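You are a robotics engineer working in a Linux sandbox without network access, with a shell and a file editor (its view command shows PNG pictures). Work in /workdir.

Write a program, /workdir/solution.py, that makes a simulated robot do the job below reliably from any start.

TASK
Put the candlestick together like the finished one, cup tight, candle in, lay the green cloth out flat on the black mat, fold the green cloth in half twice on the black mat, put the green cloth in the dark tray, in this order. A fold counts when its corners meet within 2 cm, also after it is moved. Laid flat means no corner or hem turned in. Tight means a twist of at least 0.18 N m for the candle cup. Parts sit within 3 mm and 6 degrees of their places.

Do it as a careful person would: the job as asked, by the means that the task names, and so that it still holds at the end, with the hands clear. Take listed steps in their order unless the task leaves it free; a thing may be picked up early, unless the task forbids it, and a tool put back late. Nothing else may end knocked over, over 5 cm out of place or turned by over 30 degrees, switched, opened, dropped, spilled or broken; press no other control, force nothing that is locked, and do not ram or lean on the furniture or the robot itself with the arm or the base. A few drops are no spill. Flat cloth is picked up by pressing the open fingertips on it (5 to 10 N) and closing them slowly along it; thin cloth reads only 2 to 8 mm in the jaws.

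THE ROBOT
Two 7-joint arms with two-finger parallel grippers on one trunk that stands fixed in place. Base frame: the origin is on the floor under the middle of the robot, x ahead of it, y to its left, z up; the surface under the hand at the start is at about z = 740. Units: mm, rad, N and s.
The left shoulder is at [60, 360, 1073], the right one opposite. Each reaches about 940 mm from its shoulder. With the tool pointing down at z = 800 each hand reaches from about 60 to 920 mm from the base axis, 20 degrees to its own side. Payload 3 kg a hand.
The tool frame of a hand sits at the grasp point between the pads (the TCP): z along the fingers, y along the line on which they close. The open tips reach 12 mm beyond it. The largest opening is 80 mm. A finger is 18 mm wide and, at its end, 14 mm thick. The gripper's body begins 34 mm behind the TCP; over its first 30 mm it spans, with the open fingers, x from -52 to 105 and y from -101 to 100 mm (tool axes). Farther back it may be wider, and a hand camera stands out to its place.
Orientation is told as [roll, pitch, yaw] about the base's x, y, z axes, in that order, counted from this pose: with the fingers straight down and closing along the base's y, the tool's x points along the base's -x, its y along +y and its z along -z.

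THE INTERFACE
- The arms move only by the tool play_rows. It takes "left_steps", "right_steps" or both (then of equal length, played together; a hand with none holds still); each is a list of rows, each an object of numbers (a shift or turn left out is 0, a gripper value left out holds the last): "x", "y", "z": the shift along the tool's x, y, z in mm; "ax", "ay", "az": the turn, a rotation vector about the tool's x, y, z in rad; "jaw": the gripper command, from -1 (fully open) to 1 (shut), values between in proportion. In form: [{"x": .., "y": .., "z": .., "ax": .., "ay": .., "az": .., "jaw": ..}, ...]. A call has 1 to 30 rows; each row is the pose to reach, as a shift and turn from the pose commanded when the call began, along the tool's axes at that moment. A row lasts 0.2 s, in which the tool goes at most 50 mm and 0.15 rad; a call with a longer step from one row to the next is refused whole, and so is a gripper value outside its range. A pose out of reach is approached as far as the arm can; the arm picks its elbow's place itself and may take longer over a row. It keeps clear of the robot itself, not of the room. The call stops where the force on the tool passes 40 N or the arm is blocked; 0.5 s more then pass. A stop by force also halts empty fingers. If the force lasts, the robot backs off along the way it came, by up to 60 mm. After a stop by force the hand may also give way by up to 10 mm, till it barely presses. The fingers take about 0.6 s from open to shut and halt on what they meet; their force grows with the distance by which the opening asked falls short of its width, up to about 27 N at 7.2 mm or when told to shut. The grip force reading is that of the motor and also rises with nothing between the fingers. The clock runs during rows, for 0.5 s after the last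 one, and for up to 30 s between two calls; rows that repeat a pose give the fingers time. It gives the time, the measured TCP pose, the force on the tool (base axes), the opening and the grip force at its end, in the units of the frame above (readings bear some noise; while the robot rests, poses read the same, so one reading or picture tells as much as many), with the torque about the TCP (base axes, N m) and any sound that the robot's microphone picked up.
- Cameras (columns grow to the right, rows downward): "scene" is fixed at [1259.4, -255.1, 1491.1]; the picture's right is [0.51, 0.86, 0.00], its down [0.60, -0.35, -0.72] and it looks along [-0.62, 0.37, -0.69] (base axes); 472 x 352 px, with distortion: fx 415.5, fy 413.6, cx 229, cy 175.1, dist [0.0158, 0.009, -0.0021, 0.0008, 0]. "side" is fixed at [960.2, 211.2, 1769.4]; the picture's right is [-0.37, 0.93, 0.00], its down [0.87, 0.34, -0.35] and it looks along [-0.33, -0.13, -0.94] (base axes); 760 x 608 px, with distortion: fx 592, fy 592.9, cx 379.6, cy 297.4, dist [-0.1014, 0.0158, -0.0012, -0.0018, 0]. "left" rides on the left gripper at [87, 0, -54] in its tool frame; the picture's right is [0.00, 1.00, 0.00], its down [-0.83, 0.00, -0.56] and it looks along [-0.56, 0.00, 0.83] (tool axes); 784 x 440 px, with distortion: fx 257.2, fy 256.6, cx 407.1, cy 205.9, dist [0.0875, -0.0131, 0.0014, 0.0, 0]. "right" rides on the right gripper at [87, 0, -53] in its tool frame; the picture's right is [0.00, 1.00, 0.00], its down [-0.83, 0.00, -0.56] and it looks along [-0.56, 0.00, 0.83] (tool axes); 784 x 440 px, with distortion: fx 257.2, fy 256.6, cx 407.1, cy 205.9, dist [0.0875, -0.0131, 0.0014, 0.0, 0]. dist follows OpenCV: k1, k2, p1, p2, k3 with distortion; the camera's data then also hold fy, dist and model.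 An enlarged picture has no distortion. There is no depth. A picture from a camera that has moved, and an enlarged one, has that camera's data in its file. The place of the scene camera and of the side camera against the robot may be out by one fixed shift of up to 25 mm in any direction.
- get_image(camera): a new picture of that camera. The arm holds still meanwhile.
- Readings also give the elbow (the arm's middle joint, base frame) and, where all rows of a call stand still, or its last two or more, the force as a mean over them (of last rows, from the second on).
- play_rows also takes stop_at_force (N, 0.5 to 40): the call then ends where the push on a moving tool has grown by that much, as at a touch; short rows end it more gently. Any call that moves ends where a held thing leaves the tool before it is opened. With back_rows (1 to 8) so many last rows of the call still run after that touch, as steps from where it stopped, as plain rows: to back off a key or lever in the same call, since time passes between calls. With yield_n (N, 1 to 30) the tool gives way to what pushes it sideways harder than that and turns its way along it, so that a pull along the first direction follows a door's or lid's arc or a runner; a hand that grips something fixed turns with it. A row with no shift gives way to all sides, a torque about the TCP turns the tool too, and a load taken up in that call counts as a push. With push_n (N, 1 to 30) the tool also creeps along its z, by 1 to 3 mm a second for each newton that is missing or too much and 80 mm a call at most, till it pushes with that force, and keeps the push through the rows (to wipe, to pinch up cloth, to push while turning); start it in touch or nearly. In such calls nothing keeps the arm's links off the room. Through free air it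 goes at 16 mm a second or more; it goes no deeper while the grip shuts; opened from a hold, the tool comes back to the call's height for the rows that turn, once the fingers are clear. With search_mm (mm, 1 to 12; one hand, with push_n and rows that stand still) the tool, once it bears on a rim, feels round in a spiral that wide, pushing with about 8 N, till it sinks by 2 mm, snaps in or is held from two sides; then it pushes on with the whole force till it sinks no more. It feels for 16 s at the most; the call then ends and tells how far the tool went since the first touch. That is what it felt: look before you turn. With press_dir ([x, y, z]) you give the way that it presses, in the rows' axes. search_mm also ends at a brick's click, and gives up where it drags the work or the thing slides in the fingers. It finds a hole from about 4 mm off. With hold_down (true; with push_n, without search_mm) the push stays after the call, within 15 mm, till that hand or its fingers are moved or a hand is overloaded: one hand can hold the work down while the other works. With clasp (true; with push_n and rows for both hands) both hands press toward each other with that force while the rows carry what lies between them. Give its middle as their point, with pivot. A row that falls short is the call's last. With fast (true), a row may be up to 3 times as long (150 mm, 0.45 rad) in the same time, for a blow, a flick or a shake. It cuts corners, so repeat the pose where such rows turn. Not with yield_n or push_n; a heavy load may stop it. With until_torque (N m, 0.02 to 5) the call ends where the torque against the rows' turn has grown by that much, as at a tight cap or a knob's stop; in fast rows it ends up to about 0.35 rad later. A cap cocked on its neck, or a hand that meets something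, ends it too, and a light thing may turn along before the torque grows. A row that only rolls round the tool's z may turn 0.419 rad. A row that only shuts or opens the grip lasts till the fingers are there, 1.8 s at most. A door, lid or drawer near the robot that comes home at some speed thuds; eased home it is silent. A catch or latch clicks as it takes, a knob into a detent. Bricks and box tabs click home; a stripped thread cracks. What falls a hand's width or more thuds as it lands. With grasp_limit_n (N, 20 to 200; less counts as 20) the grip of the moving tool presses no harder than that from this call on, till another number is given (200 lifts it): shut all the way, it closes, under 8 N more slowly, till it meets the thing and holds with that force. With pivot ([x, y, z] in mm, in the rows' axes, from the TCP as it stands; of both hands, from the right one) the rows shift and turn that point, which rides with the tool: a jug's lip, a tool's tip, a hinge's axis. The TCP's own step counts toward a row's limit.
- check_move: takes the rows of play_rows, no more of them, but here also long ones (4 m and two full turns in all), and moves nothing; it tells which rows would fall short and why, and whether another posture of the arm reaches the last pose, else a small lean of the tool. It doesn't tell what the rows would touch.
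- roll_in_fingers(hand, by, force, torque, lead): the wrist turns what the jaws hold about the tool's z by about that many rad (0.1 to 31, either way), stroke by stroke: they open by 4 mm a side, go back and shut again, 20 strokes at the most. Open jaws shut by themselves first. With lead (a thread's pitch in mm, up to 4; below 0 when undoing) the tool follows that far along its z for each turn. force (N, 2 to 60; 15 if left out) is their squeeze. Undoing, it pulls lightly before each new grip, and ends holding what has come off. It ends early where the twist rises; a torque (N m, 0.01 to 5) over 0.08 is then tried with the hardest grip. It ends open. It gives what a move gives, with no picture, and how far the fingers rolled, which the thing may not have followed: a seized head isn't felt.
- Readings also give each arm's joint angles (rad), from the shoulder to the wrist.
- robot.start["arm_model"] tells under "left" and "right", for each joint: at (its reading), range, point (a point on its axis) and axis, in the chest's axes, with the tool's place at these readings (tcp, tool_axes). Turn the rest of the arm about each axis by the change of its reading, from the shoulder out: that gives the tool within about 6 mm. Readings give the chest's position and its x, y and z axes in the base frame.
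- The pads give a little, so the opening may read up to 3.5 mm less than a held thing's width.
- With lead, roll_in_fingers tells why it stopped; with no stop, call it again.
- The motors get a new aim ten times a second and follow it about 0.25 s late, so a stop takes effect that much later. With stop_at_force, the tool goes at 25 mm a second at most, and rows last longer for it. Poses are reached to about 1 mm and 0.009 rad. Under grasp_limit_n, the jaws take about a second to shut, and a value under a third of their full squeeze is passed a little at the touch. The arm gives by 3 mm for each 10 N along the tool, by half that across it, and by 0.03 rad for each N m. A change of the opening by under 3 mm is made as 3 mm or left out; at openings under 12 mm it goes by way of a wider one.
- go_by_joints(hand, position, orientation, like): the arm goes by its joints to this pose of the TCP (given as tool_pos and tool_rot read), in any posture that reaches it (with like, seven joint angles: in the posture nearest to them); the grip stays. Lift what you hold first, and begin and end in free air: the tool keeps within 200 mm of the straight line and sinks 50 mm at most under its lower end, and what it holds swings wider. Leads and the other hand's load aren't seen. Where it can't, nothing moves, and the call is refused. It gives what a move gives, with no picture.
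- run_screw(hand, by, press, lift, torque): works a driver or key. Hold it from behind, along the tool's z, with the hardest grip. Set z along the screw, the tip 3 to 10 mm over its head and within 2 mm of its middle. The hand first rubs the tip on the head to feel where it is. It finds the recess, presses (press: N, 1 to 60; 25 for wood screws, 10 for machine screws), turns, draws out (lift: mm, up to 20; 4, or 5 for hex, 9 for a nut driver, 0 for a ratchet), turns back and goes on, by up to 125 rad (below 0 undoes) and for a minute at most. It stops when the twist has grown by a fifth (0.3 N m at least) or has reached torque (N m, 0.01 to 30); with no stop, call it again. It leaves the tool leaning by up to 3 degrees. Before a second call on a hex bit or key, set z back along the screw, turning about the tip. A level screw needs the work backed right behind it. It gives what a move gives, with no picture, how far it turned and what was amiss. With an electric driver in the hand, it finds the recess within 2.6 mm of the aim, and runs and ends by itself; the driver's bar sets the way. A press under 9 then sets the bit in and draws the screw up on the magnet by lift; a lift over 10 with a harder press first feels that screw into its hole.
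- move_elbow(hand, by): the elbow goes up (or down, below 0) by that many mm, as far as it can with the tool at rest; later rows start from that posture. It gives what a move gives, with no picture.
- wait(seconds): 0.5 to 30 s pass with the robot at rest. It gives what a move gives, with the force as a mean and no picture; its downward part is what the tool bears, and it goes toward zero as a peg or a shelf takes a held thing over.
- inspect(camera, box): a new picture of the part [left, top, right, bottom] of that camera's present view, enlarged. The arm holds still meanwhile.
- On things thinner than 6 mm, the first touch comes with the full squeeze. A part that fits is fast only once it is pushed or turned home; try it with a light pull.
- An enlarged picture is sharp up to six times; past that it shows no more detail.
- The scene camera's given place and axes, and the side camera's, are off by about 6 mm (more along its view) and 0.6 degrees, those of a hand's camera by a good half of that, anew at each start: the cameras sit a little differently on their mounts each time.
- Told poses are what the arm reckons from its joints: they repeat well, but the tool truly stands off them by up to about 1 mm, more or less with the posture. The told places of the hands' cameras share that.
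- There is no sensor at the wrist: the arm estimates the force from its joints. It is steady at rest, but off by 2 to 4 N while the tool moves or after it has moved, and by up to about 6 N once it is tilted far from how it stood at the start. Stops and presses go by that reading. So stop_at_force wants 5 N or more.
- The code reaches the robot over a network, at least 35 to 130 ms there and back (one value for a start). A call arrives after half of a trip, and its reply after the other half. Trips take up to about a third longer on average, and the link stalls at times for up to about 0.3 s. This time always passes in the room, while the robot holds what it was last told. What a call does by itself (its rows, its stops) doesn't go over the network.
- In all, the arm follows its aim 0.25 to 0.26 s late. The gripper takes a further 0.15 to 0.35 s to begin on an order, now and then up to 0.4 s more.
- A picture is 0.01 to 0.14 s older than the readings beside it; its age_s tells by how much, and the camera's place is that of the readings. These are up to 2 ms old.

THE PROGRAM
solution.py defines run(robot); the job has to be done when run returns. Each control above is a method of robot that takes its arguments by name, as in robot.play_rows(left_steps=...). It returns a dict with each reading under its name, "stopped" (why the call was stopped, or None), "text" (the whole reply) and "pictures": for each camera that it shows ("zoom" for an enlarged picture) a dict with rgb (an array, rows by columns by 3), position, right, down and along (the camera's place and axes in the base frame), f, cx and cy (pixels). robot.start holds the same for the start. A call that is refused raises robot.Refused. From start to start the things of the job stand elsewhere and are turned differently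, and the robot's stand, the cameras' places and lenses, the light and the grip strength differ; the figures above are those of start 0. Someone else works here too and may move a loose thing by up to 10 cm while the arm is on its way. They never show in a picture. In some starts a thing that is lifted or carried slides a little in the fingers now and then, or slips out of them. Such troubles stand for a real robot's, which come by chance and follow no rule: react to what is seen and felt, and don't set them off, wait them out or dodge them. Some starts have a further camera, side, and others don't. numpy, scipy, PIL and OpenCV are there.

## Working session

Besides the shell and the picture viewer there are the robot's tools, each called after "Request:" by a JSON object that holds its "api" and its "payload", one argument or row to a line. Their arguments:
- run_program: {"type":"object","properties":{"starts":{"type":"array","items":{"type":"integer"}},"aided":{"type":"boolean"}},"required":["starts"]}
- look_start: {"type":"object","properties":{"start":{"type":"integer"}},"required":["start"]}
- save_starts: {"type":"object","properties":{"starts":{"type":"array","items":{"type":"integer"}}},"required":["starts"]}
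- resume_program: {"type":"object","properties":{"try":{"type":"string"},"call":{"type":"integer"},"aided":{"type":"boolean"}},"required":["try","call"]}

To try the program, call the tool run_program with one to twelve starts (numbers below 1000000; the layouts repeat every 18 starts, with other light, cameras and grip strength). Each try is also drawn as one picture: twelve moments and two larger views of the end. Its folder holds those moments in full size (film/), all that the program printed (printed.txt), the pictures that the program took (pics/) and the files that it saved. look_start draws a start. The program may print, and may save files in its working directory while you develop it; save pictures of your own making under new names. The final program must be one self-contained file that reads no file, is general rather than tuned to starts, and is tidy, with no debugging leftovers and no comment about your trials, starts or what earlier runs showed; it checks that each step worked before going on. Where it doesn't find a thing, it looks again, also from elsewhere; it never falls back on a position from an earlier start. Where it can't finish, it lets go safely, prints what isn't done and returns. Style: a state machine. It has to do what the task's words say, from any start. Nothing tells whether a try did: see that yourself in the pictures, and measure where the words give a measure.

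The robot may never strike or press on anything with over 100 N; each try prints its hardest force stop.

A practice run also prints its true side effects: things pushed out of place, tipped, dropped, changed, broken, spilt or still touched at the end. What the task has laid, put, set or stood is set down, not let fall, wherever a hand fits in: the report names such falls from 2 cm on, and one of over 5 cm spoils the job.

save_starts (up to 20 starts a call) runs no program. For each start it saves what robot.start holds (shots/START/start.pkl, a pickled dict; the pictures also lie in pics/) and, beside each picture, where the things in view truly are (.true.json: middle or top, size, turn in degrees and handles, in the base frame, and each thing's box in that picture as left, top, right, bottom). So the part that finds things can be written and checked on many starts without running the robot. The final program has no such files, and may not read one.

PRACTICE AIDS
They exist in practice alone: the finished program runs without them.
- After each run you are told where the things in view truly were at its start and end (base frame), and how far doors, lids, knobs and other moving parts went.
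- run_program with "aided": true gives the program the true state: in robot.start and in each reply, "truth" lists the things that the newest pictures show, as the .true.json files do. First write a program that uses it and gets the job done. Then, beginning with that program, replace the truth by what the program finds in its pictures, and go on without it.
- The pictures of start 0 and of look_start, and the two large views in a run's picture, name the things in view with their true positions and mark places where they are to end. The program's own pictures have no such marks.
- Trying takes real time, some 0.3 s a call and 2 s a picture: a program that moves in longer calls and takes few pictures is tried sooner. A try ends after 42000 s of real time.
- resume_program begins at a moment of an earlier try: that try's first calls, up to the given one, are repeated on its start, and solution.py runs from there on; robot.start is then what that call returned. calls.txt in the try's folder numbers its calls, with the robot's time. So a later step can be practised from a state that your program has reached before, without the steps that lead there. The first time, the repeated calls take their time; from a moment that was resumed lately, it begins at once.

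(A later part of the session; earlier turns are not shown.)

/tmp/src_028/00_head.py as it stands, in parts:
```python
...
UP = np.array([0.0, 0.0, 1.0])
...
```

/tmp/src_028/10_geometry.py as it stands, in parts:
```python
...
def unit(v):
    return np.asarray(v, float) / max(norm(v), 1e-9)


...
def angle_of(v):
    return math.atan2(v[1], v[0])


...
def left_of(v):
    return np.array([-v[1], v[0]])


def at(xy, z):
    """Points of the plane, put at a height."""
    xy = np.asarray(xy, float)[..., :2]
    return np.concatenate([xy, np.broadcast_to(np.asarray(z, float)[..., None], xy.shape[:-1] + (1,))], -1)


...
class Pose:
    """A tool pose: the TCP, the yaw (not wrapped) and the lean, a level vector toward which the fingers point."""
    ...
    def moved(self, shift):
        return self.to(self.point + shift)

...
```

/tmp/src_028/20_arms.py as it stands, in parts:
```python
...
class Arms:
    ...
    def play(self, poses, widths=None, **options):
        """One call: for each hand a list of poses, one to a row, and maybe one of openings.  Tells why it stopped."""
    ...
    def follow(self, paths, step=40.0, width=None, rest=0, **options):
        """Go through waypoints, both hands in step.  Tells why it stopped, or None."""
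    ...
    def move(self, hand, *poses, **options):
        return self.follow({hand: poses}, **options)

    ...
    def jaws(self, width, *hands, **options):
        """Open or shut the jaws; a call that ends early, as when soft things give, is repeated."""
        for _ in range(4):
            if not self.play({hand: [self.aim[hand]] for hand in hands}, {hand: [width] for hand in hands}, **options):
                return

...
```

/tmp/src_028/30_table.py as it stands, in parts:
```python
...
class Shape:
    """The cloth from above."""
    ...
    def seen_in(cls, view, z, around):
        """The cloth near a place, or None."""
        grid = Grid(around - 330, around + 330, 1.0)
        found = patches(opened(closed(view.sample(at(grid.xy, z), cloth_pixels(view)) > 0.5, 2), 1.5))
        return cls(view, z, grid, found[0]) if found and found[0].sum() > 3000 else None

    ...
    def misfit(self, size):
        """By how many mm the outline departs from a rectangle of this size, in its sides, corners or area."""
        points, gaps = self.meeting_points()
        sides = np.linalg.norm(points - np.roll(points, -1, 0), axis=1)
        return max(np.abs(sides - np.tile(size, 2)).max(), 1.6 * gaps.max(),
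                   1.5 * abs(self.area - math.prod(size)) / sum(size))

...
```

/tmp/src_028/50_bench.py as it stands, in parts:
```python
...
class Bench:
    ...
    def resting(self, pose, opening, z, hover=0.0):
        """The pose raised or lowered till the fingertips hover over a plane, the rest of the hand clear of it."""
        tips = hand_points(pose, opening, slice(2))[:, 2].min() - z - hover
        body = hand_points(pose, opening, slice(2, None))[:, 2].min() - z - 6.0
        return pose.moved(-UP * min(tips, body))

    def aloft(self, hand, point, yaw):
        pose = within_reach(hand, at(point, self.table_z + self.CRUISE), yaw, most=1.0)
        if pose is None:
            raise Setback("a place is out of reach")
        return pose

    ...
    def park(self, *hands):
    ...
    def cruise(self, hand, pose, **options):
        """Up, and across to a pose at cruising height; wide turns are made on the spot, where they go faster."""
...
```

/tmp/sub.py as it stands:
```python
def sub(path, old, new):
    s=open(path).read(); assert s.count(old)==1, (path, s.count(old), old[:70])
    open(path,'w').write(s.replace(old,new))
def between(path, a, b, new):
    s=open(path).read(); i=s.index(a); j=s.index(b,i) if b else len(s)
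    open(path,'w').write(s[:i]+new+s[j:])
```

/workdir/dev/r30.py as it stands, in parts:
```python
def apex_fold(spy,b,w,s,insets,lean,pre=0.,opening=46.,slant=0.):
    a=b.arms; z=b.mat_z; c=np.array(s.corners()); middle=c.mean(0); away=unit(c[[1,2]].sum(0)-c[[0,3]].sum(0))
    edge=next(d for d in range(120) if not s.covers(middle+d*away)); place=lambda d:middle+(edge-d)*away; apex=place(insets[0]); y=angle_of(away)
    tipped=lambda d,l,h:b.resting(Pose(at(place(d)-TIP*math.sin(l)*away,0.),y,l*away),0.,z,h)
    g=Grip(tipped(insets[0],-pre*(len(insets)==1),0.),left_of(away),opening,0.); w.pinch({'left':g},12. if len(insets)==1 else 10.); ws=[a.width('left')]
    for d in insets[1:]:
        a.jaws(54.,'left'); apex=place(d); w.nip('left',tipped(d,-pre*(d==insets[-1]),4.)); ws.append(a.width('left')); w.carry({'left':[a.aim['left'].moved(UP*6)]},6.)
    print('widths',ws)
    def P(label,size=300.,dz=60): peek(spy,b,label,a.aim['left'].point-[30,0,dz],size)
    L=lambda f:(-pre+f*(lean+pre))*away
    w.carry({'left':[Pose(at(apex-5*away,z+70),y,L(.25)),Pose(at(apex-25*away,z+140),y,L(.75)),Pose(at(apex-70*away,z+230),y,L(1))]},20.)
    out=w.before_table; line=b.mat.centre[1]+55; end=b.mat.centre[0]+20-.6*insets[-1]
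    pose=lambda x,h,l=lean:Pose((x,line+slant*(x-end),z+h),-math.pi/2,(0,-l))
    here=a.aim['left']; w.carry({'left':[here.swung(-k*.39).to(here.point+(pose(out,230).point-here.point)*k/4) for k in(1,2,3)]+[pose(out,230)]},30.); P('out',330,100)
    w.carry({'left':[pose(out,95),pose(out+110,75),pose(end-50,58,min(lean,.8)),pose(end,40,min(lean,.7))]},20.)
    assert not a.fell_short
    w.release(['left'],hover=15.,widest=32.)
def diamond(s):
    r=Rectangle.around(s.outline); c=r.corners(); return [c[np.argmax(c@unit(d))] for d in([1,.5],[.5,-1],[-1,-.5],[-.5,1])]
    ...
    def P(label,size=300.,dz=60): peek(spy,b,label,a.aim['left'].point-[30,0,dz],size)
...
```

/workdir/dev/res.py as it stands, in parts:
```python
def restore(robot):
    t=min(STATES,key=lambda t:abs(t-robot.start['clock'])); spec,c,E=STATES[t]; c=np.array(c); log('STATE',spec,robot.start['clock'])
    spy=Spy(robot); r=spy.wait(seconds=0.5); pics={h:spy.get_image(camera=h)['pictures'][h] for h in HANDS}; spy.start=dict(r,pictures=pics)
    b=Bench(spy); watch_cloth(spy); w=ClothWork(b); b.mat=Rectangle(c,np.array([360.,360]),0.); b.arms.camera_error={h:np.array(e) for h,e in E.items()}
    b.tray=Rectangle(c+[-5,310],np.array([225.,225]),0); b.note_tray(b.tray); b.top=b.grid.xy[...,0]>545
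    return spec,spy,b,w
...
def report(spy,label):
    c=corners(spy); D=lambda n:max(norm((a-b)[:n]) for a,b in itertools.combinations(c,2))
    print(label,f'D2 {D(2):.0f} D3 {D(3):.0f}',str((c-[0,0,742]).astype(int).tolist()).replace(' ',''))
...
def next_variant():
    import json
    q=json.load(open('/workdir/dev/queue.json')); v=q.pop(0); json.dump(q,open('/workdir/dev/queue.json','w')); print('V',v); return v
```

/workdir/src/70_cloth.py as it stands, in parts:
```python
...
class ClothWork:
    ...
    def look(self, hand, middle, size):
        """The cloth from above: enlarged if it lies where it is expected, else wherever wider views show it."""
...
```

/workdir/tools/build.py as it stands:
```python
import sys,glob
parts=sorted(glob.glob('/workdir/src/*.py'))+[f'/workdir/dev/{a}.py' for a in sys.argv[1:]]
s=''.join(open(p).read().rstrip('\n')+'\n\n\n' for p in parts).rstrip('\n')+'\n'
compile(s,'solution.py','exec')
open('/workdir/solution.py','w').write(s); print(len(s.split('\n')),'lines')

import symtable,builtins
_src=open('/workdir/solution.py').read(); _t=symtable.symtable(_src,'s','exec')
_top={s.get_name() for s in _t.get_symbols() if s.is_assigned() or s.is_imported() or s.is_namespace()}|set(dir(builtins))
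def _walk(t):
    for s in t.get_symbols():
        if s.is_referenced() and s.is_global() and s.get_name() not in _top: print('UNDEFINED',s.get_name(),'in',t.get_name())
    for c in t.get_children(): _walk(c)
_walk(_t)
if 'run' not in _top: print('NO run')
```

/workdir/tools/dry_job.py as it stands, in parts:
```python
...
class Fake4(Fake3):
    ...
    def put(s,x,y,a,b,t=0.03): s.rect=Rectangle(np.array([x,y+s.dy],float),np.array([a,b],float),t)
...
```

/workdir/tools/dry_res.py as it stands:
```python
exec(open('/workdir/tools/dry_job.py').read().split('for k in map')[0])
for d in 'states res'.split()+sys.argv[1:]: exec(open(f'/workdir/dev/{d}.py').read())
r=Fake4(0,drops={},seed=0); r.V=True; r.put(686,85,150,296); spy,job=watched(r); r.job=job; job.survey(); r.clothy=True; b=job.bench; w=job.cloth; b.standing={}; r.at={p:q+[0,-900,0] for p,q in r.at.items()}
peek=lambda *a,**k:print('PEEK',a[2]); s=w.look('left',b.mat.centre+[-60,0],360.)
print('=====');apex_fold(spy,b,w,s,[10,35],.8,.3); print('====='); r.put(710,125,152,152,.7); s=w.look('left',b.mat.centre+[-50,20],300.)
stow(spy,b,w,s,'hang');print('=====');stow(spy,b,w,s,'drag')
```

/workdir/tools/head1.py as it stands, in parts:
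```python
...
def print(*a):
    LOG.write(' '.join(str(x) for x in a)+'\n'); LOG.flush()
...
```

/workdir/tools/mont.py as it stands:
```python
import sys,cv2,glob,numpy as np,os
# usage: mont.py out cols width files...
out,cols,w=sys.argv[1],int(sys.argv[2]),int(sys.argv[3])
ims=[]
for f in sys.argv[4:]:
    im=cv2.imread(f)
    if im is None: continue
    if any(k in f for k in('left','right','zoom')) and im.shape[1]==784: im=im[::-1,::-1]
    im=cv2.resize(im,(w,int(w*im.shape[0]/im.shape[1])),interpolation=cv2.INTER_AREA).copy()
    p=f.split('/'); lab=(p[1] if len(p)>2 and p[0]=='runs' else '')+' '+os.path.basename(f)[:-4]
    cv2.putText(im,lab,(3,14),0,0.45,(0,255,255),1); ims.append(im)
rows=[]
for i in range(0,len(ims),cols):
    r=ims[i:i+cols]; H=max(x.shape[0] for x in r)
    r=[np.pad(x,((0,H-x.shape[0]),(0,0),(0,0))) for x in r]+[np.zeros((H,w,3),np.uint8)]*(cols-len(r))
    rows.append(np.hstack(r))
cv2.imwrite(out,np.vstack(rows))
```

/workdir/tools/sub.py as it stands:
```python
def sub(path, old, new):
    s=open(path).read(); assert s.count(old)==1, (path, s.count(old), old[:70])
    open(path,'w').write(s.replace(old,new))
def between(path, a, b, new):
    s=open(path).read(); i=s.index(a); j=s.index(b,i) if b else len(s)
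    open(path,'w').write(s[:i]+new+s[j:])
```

```bash
cd /workdir; cat dev/cloth4.py; cat src/90_job.py; cat dev/dbg.py | head -80
```

```text
import json
_cams={}; _n=[0]
def peek(spy,b,label,point,size=260.,cam='scene'):
    lens=View(spy.start['pictures'][cam],cam); px=lens.project(np.array(point,float)+size/2*box_corners((-1,1),(-1,1),(-.7,.7)))
    lo,hi=px.min(0),px.max(0); sz=lens.size*np.clip(np.max((hi-lo)/lens.size),1/6,.95); c=np.clip((lo+hi-sz)/2,0,lens.size-sz)
    im=np.ascontiguousarray(spy.inspect(camera=cam,box=[int(v) for v in np.r_[c,c+sz]])['pictures']['zoom']['rgb'][:,:,::-1])
    _n[0]+=1; cv2.putText(im,label,(4,45),0,0.8,(0,255,255),2); cv2.imwrite(f'snap_{_n[0]:03d}.png',im)
    log('PEEK',json.dumps(dict(n=_n[0],label=label,shot=_shots[0],hands={h:[*b.arms.pose(h).point.round(1),b.arms.width(h)] for h in HANDS},corners=spy.truth.get('green cloth',{}).get('own_corners'))))
def cloth_job(robot,vary,budget,peek_in=('fold_first','fold_second','stow')):
    k=which(robot); spy,job=watched(robot); b=job.bench; w=job.cloth; attempt=job.attempt; now=['']; passes=[0]
    def survey():
        quick_survey(b); b.cruise('right',Pose((700,b.mat.centre[1]-260,1060),0.3)); b.arms.look('right')
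        clear_foot(b,spy,np.array(spy.truth['candlestick foot']['centre'][:2])); job.steps_done=1
        return State.JUDGE_OPEN_CLOTH
    job.survey=survey; b.check_tray=lambda:None; job.TIME_LIMIT=9999.
    for n in ('carry','close_on'):
        def g(*a,f=getattr(w,n),n=n,**kw):
            r=f(*a,**kw)
            if now[0] in peek_in:
                p=np.mean([b.arms.aim[h].point for h in a[0]],0); low=p[2]<830
                peek(spy,b,now[0][-3:]+' '+n,p-([40,0,20] if low else [0,0,70]),260.+60*(len(a[0])>1))
            return r
        setattr(w,n,g)
    def again(state):
        now[0]=state.name.lower()
        if state in(State.SURVEY,State.UNFOLD): log('V',json.dumps(vary(job,k,passes[0]))); passes[0]+=1
        new=attempt(state); rt=_time.time()-_T0
        if new is State.END and job.steps_done==4:
            log('JOB DONE',spy.clock); job.near_misses=0; new=State.UNFOLD
        if new is State.SPREAD and rt>budget or new is State.UNFOLD and rt>budget-900: return State.END
        return new
    job.attempt=again; job.let_go=lambda:None; job.steps_done=1
    try: job.run()
    except Exception: log(_tb.format_exc()); print(_tb.format_exc()[-300:])
def vary(job,k,n):
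    w=job.cloth; w.FOLD_OPENING,w.FOLD_INSET=[(46.,26.),(50.,26.),(44.,8.)][(k+n)%3]; job.SLACK=(12.,20.,30.)
    return dict(opening=w.FOLD_OPENING,inset=w.FOLD_INSET)
def run(robot): cloth_job(robot,vary,4400)
# ---------------------------------------------------------------------------------------------------------------
# The state machine
# ---------------------------------------------------------------------------------------------------------------

class State(enum.IntEnum):
    SURVEY = enum.auto()
    STAND_FOOT = enum.auto()
    THREAD_PART = enum.auto()
    SET_ON_CUP = enum.auto()
    TIGHTEN_CUP = enum.auto()
    PUT_IN_CANDLE = enum.auto()
    JUDGE_CANDLESTICK = enum.auto()
    FIND_PARTS = enum.auto()  # after a setback with the candlestick
    JUDGE_OPEN_CLOTH = enum.auto()
    SPREAD = enum.auto()
    SMOOTH = enum.auto()
    FOLD_FIRST = enum.auto()
    JUDGE_STRIP = enum.auto()
    FOLD_SECOND = enum.auto()
    JUDGE_PACKET = enum.auto()
    STOW = enum.auto()
    UNFOLD = enum.auto()  # after a fold that is not good enough
    PUT_CLOTH_DOWN = enum.auto()  # after a setback with the cloth
    END = enum.auto()


class Job:
    """Each state is the method of its name: it does one step, checks it and tells the next state."""

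    STEPS = ("put the candlestick together", "lay the green cloth out flat", "fold the green cloth twice",
             "put the green cloth in the dark tray")
    MOST_SETBACKS = 10  # in any one state
    TIME_LIMIT = 2600.0
    SIZES = ((292.0, 292.0), (150.0, 296.0), (152.0, 152.0))  # of the cloth's outline after no, one and two folds
    SLACK = (11.0, 13.0, 14.0)  # by how much each may be off
    LOOSE_CORNERS = ([0, 1, 2, 3], [0, 3], [0])

    def __init__(self, robot):
        self.robot = robot
        self.bench = Bench(robot)
        self.stick = CandlestickWork(self.bench)
        self.cloth = ClothWork(self.bench)
        self.steps_done = 0
        self.setbacks = collections.Counter()
        self.shape = None  # the cloth as last seen
        self.folds = 0
        self.stowed = False
        self.smoothed = False
        self.near_misses = 0  # how often the cloth lay open but not quite flat

    def run(self):
        state = State.SURVEY
        while state is not State.END:
            if state in (State.SPREAD, State.UNFOLD, State.FIND_PARTS) and self.clock > self.TIME_LIMIT:
                break
            state = self.attempt(state)
        self.let_go()
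        if self.steps_done < len(self.STEPS):
            print("Not done: " + "; ".join(self.STEPS[self.steps_done:]) + ".")

    @property
    def clock(self):
        return self.bench.arms.reading["clock"]

    def attempt(self, state):
        """Run a state.  A refused move, or a picture that makes no sense, counts as a setback too."""
        try:
            return getattr(self, state.name.lower())()
        except (Setback, self.robot.Refused, ValueError, IndexError) as trouble:
            print(f"{state.name}: {trouble}")
            self.setbacks[state] += 1
            if self.setbacks[state] > self.MOST_SETBACKS:
                return State.END
            if state is State.SURVEY:
                return state
            return State.FIND_PARTS if state <= State.FIND_PARTS else State.PUT_CLOTH_DOWN

    def let_go(self):
        """Set down what is still held and take the hands clear."""
        if self.stick.held:
            self.attempt(State.FIND_PARTS)
        elif self.steps_done:
            self.attempt(State.PUT_CLOTH_DOWN)
        with contextlib.suppress(self.robot.Refused):
            self.bench.park(*HANDS)

    # The candlestick ---------------------------------------------------------------------------------------------

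    def survey(self):
        stances = self.bench.survey(20.0 * self.setbacks[State.SURVEY] * way(2.4 * self.setbacks[State.SURVEY]))
        for part, stance in stances.items():
            self.stick.note(part, stance.place, stance.lean)
        return State.STAND_FOOT if len(stances) == len(PARTS) else State.FIND_PARTS

    def next_on_candlestick(self):
        stick = self.stick
        if not stick.foot_stands_clear():
            return State.STAND_FOOT
        if PAN not in stick.stack:
            return State.THREAD_PART
        if CUP not in stick.stack:
            return State.SET_ON_CUP
        if not stick.tight:
            return State.TIGHTEN_CUP
        return State.JUDGE_CANDLESTICK if CANDLE in stick.stack else State.PUT_IN_CANDLE

    def stand_foot(self):
        self.stick.stand_foot()
        return self.next_on_candlestick()

    def thread_part(self):
        self.stick.thread(PARTS[1 + len(self.stick.stack)])
        return self.next_on_candlestick()

    def set_on_cup(self):
        self.stick.set_on_cup()
        return self.next_on_candlestick()

    def tighten_cup(self):
        self.stick.tighten_cup()
        return self.next_on_candlestick()

    def put_in_candle(self):
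        self.stick.put_in_candle()
        return self.next_on_candlestick()

    def judge_candlestick(self):
        self.stick.check_candle()
        self.steps_done = 1
        return State.JUDGE_OPEN_CLOTH

    def find_parts(self):
        self.stick.put_back()
        self.stick.find()
        return self.next_on_candlestick()

    # The cloth ---------------------------------------------------------------------------------------------------

    def judge_cloth(self):
        return (State.JUDGE_OPEN_CLOTH, State.JUDGE_STRIP, State.JUDGE_PACKET)[self.folds]

    def excess(self):
        """By how much the cloth's outline is farther off its due size than it may be."""
        return self.shape.misfit(self.SIZES[self.folds]) - self.SLACK[self.folds]

    def lies_on(self, ground, margin):
        return ground.outside(self.shape.outline).max() < margin

    def judge_open_cloth(self):
        self.shape = self.cloth.look("right", self.bench.mat.centre, 430.0)
        if self.excess() > 20.0 or not self.lies_on(self.bench.mat, 2.0):
            return State.SPREAD
        if self.excess() > -3.0 and not self.smoothed:
            return State.SMOOTH
        if self.excess() > min(1.5 * self.near_misses, 7.0):
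            self.near_misses += 1
            return State.SPREAD
        self.steps_done = 2
        return State.FOLD_FIRST

    def spread(self):
        self.smoothed = False
        self.cloth.open_further(self.shape)
        return State.JUDGE_OPEN_CLOTH

    def smooth(self):
        self.smoothed = True
        self.cloth.smooth(self.shape, self.LOOSE_CORNERS[self.folds], 2 ** self.folds)
        return self.judge_cloth()

    def fold_first(self):
        self.cloth.fold_first(self.shape)
        self.folds, self.smoothed = 1, False
        return State.JUDGE_STRIP

    def judge_strip(self):
        self.shape = self.cloth.look("left", self.bench.mat.centre + [-60.0, 0.0], 360.0)
        return State.FOLD_SECOND if self.excess() < 0.0 and self.lies_on(self.bench.mat, 2.0) else State.UNFOLD

    def fold_second(self):
        self.cloth.fold_second(self.shape)
        self.folds, self.smoothed = 2, False
        return State.JUDGE_PACKET

    def judge_packet(self):
        bench = self.bench
        self.shape = self.cloth.look("left", bench.tray.centre if self.stowed else bench.mat.centre + [-90.0, 25.0], 290.0)
        if self.excess() > 0.0:
            return State.UNFOLD
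        if self.lies_on(bench.tray, -6.0):
            self.steps_done = 4
            return State.END
        self.steps_done = 3
        return State.STOW if self.lies_on(bench.mat, 2.0) else State.UNFOLD

    def stow(self):
        self.bench.check_tray()
        self.cloth.stow(self.shape)
        self.stowed, self.smoothed = True, False
        return State.JUDGE_PACKET

    def unfold(self):
        self.steps_done, self.folds, self.stowed, self.smoothed = 1, 0, False, False
        self.cloth.shake_out(self.shape, [])
        return State.JUDGE_OPEN_CLOTH

    def put_cloth_down(self):
        self.cloth.put_down()
        return self.judge_cloth()


def run(robot):
    Job(robot).run()
_shots=[0]
def top_picture(spy,view,shape,label,z):
    t=spy.truth.get('green cloth',{}); L=CLOTH_SIDE
    log(label,'area',round(shape.area/L/L,2),'truth',t.get('own_corners'),t.get('lies_open')); r=Rectangle.around(shape.outline); log('RECT',_shots[0]+1,spy.n,r.centre,r.size,round(r.yaw,2),round(shape.area/r.size.prod(),3),'top',t.get('top_z'))
    im=np.ascontiguousarray(view.sample(at(shape.grid.xy,z)))
    px=lambda p:tuple(int(q) for q in (np.asarray(p)[:2]-shape.grid.low)[::-1])
    tips=shape.tips()
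    for p in tips: cv2.circle(im,px(p.point),7,(255,0,0))
    for p in t.get('own_corners',[]): cv2.drawMarker(im,px(p),(255,0,255),cv2.MARKER_TILTED_CROSS,7)
    im=np.ascontiguousarray(im[::-1,::-1][110:-110,110:-110])
    for p in tips:
        if p.likeness>0.4: u,v=px(p.point); cv2.putText(im,f'{p.likeness*10:.0f}',(549-u+6,549-v+6),0,0.6,(255,255,0),2)
    cv2.putText(im,f"{label} {shape.area/L/L:.2f} {t.get('lies_open')} #{spy.n}",(3,20),0,0.7,(255,255,0),2)
    _shots[0]+=1; cv2.imwrite(f'top_{_shots[0]:02d}.png',im[:,:,::-1])
def watch_cloth(spy):
    init=Shape.__init__
    def keep(self,view,z,*a): self.view=view; self.z=z; init(self,view,z,*a)
    Shape.__init__=keep
    def wrapm(name,after):
        f=getattr(ClothWork,name)
        def g(self,*a,**k):
            log('>',name,*[x for x in a if isinstance(x,(str,float))]); r=f(self,*a,**k); after(self,a,r); return r
        setattr(ClothWork,name,g)
    wrapm('look',lambda s,a,r: (top_picture(spy,r.view,r,getattr(s,'label',''),r.z),setattr(s,'label','again')))
    wrapm('pinch',lambda s,a,r: log('pinched',{h:(s.arms.width(h),g.pose.point[:2],g.inward,round(g.pose.yaw,1)) for h,g in a[0].items()}))
    wrapm('stretch',lambda s,a,r: log('span',round(r)))
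    wrapm('close_on',lambda s,a,r: log('closed',{h:(s.arms.width(h),s.arms.reading[h+'_gripper_force']) for h in a[0]}))
def quick_survey(b):
    a=b.arms
    views=[a.view(a.reading['pictures'][h],h) for h in HANDS]
    b.mat=find_mat(views,b.table_z); c=b.mat.centre
    b.park('left','right')
    for p in [b.overhead('left',c+[-15,20]),Pose(at(c+[-60,230],1060),-1.57)]:
        b.cruise('left',p); views.append(a.look('left'))
    b.park('left')
    for p in [Pose(at(c+[-130,-130],1060),0),Pose(at(c+[-20,-170],1060),1.57),b.overhead('right',c+[-15,-20])]:
        b.cruise('right',p); views.append(a.look('right'))
    b.mat,a.camera_error=fit_mat_and_cameras(views,b.mat,b.table_z)
    log('mat',b.mat,{h:np.r_[e[:3],e[3:]*1000] for h,e in a.camera_error.items()})
    b.note_tray(Rectangle(c+[-5,310],np.array([225.,225]),0)); b.top=b.grid.xy[...,0]>560
def clear_foot(b,spy,foot):
    a=b.arms; S=np.array([612.,b.mat.centre[1]-435]); y=0.3
    b.cruise('right',Pose(at(foot,1060),y),width=30); a.move('right',Pose(at(foot,866),y)); a.jaws(0,'right')
    a.move('right',Pose(at(foot,1000),y),Pose(at(S,1000),y),Pose(at(S,872),y),step=30); a.move('right',Pose(at(S,866),y),step=3); a.jaws(40,'right'); b.rise('right')
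    b.standing['foot']=[(S,46,26),(S,4,141)]
def side_shot(spy,b,name,pts):
    a=b.arms; b.park('right'); p=np.mean(pts,0)
    b.cruise('left',Pose(at(p+[-215,0],1060),-math.pi,(0.45,0)),width=80); a.move('left',Pose(at(p+[-125,0],810),-math.pi,(0.45,0)))
    v=a.zoom('left',np.r_[at(pts,740),at(pts,790)]); cv2.imwrite(f'side_{name}.png',v.rgb[:,:,::-1]); b.rise('left')
```

```bash
cd /workdir; python - <<'E'
exec(open('/workdir/tools/sub.py').read())
p='dev/r30.py'
between(p,"def run(robot)",None,'''def gather(spy,b,w,s,plan):
    a=b.arms; z=b.mat_z; apex,right,free,left=diamond(s); inward=unit(apex-free); across=left_of(inward)
    o=s.outline; d=(o-free)@inward; tip=d.min(); near=o[d<tip+14]; lat=(near-free)@across
    c=free+tip*inward+across*(lat.min()+lat.max())/2; print('corner',c.round(),'width',round(lat.max()-lat.min()))
    for k,(depth,gap) in enumerate(plan):
        pose=b.resting(Pose(at(c+(depth-9)*inward,0.),angle_of(inward)),76.,z,0.)
        if k==0: b.cruise('left',b.aloft('left',pose.point,pose.yaw),width=76.)
        a.follow({'left':[pose.moved(UP*60),pose.moved(UP*12)]},width=76.); a.move('left',pose.moved(UP*2),step=6.)
        ws=np.r_[76,76,np.linspace(76,gap,9),gap,gap]; a.play({'left':[a.aim['left']]*len(ws)},{'left':ws},push_n=4.)
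        peek(spy,b,f'shut {depth} {gap}',at(c+20*inward,z+10),110.)
        a.jaws(gap+16,'left'); a.move('left',pose.moved(UP*20),pose.moved(UP*110),step=25.)
        peek(spy,b,f'gathered',at(c+60*inward,z),200.)
def run(robot):
    v=next_variant(); spec,spy,b,w=restore(robot); a=b.arms; b.park('right')
    s=Shape.seen_in(a.look('left'),746.,b.mat.centre); report(spy,'strip')
    try:
        apex_fold(spy,b,w,s,*v['fold'])
        s=w.look('left',b.mat.centre+[-50,30],300.); report(spy,f'packet m{s.misfit((152,152)):.0f}')
        gather(spy,b,w,s,v['gather']); s=w.look('left',b.mat.centre+[-50,30],300.); report(spy,f'after m{s.misfit((152,152)):.0f}')
    except Exception: print(_tb.format_exc()[-300:])
''')
sub(p,"; P('out',330,100)","")
s=open('tools/dry_res.py').read().split("print('=====')")[0]
s+='''print('====='); r.put(710,125,152,152,.7); s=w.look('left',b.mat.centre+[-50,20],300.)
gather(spy,b,w,s,[(14,26),(14,14)])
'''
open('tools/dry_res.py','w').write(s)
E
python tools/build.py lib dbg states res r30
cd /tmp/w; timeout 200 python /workdir/tools/dry_res.py r30 2>&1 | sed -n '/=====/,$p' | cut -c1-150; cd /workdir;  echo '[{"fold":[[10,45],0.8,0.15],"gather":[[16,28],[16,16],[26,30]]}]' > dev/queue.json
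```

```text
2621 lines
=====
   l [ 636.  110. 1054.] -3.14 [0.4 0. ] w 80 low 297 room 30
corner [603. 135.] width 29
   l [ 632.  114. 1055.] -0.34 [0.3 0. ] w 76 low 293 room 30
   l [ 608.  134. 1058.] -0.09 [0. 0.] w 76 low 304 room 30
   l [608. 134. 764.] -0.09 [0. 0.] w 76 low 10 room 30
   l [608. 134. 754.] -0.09 [0. 0.] w 76 low 0 room 30
   l [608. 134. 754.] -0.09 [0. 0.] w 26 low 0 room 30
PEEK shut 14 26
   l [608. 134. 754.] -0.09 [0. 0.] w 42 low 0 room 30
   l [608. 134. 862.] -0.09 [ 0. -0.] w 42 low 108 room 30
PEEK gathered
   l [608. 134. 764.] -0.09 [ 0. -0.] w 76 low 10 room 30
   l [608. 134. 754.] -0.09 [ 0. -0.] w 76 low 0 room 30
   l [608. 134. 754.] -0.09 [ 0. -0.] w 14 low 0 room 30
PEEK shut 14 14
   l [608. 134. 754.] -0.09 [ 0. -0.] w 30 low 0 room 30
   l [608. 134. 862.] -0.09 [ 0. -0.] w 30 low 108 room 30
PEEK gathered
```

Request:
{"api": "resume_program", "payload": {
  "try": "029_start41",
  "call": 85,
  "aided": true
}}

```text
start 41: the program ran to its end; ended at 255 s after 54 calls; force stops 0; side effects: none; picture: runs/039_start41/film.png
truly, at the start (base frame, mm): candlestick foot middle [792.0, -161.0, 810.0], turned -88.0 degrees; brass ball middle [597.0, -129.0, 753.0], turned -91.0 degrees; brass stem middle [744.0, -265.0, 765.0], turned -63.0 degrees; brass collar middle [886.0, -165.0, 748.0], turned -97.0 degrees; drip pan middle [641.0, -238.0, 748.0], turned -123.0 degrees; red candle middle [935.0, -218.0, 790.0], turned -104.0 degrees; candle cup middle [819.0, -266.0, 758.0], turned -153.0 degrees; green cloth middle [759.0, 109.0, 764.0], its own corners [[753.0, 122.0, 743.0], [726.0, 14.0, 744.0], [723.0, 123.0, 762.0], [767.0, 234.0, 743.0]], 20% lying open; black mat top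 [760.0, 90.0, 742.0], turned -90.0 degrees; dark tray top [755.0, 400.0, 745.0], turned -90.0 degrees; mallet rest middle [700.0, -382.0, 768.0], turned -90.0 degrees; gong post middle [850.0, -382.0, 857.0], turned -90.0 degrees; mallet rest middle [700.0, -438.0, 768.0], turned -90.0 degrees; red crest middle [772.0, -410.0, 771.0], turned -90.0 degrees; gong post middle [850.0, -438.0, 857.0], turned -90.0 degrees; drilled parts block middle [775.0, -410.0, 751.0], turned -90.0 degrees
truly, at the end (base frame, mm): candlestick foot middle [611.0, -345.0, 810.0], turned -88.0 degrees; brass ball middle [597.0, -129.0, 753.0], turned -91.0 degrees; brass stem middle [744.0, -265.0, 765.0], turned -63.0 degrees; brass collar middle [886.0, -165.0, 748.0], turned -97.0 degrees; drip pan middle [641.0, -238.0, 748.0], turned -123.0 degrees; red candle middle [935.0, -218.0, 790.0], turned -104.0 degrees; candle cup middle [819.0, -266.0, 758.0], turned -153.0 degrees; green cloth middle [712.0, 126.0, 752.0], its own corners [[622.0, 160.0, 744.0], [620.0, 154.0, 745.0], [627.0, 157.0, 743.0], [620.0, 140.0, 744.0]], 24% lying open; black mat top [760.0, 90.0, 742.0], turned -90.0 degrees; dark tray top [755.0, 400.0, 745.0], turned -90.0 degrees; mallet rest middle [700.0, -382.0, 768.0], turned -90.0 degrees; mallet rest middle [700.0, -438.0, 768.0], turned -90.0 degrees; red crest middle [772.0, -410.0, 771.0], turned -90.0 degrees; gong post middle [850.0, -382.0, 857.0], turned -90.0 degrees; gong post middle [850.0, -438.0, 857.0], turned -90.0 degrees; drilled parts block middle [775.0, -410.0, 751.0], turned -90.0 degrees
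V {'fold': [[10, 45], 0.8, 0.15], 'gather': [[16, 28], [16, 16], [26, 30]]}
strip D2 300 D3 300 [[616,-61,1],[618,-58,3],[614,239,2],[617,236,1]]
widths [4.4, 3.5]
packet m20 D2 26 D3 26 [[621,162,2],[618,153,4],[628,164,1],[617,140,2]]
corner [616. 151.] width 41
shut 16 28 w26.7,31.5 D2 12 D3 13 [[622,157,5],[618,153,8],[627,156,1],[623,145,1]]
gathered w43.7,31.5 D2 21 D3 21 [[621,160,2],[617,154,3],[627,160,1],[619,141,2]]
shut 16 16 w14.5,31.5 D2 5 D3 5 [[623,151,1],[626,153,2],[627,150,1],[626,148,1]]
gathered w31.5,31.5 D2 19 D3 19 [[621,160,2],[619,154,3],[626,157,1],[620,141,2]]
shut 26 30 w29.7,31.5 D2 10 D3 15 [[625,154,3],[621,154,13],[628,154,1],[626,145,2]]
gathered w45.5,31.5 D2 20 D3 20 [[622,160,2],[620,154,3],[627,157,1],[620,140,2]]
after m23 D2 20 D3 20 [[622,160,2],[620,154,3],[627,157,1],[620,140,2]]
```

```bash
cd /workdir; python tools/mont.py view/a.png 3 480 runs/039_start41/snap_0*.png runs/039_start41/top_0[12].png
```

```text
(no output)
```

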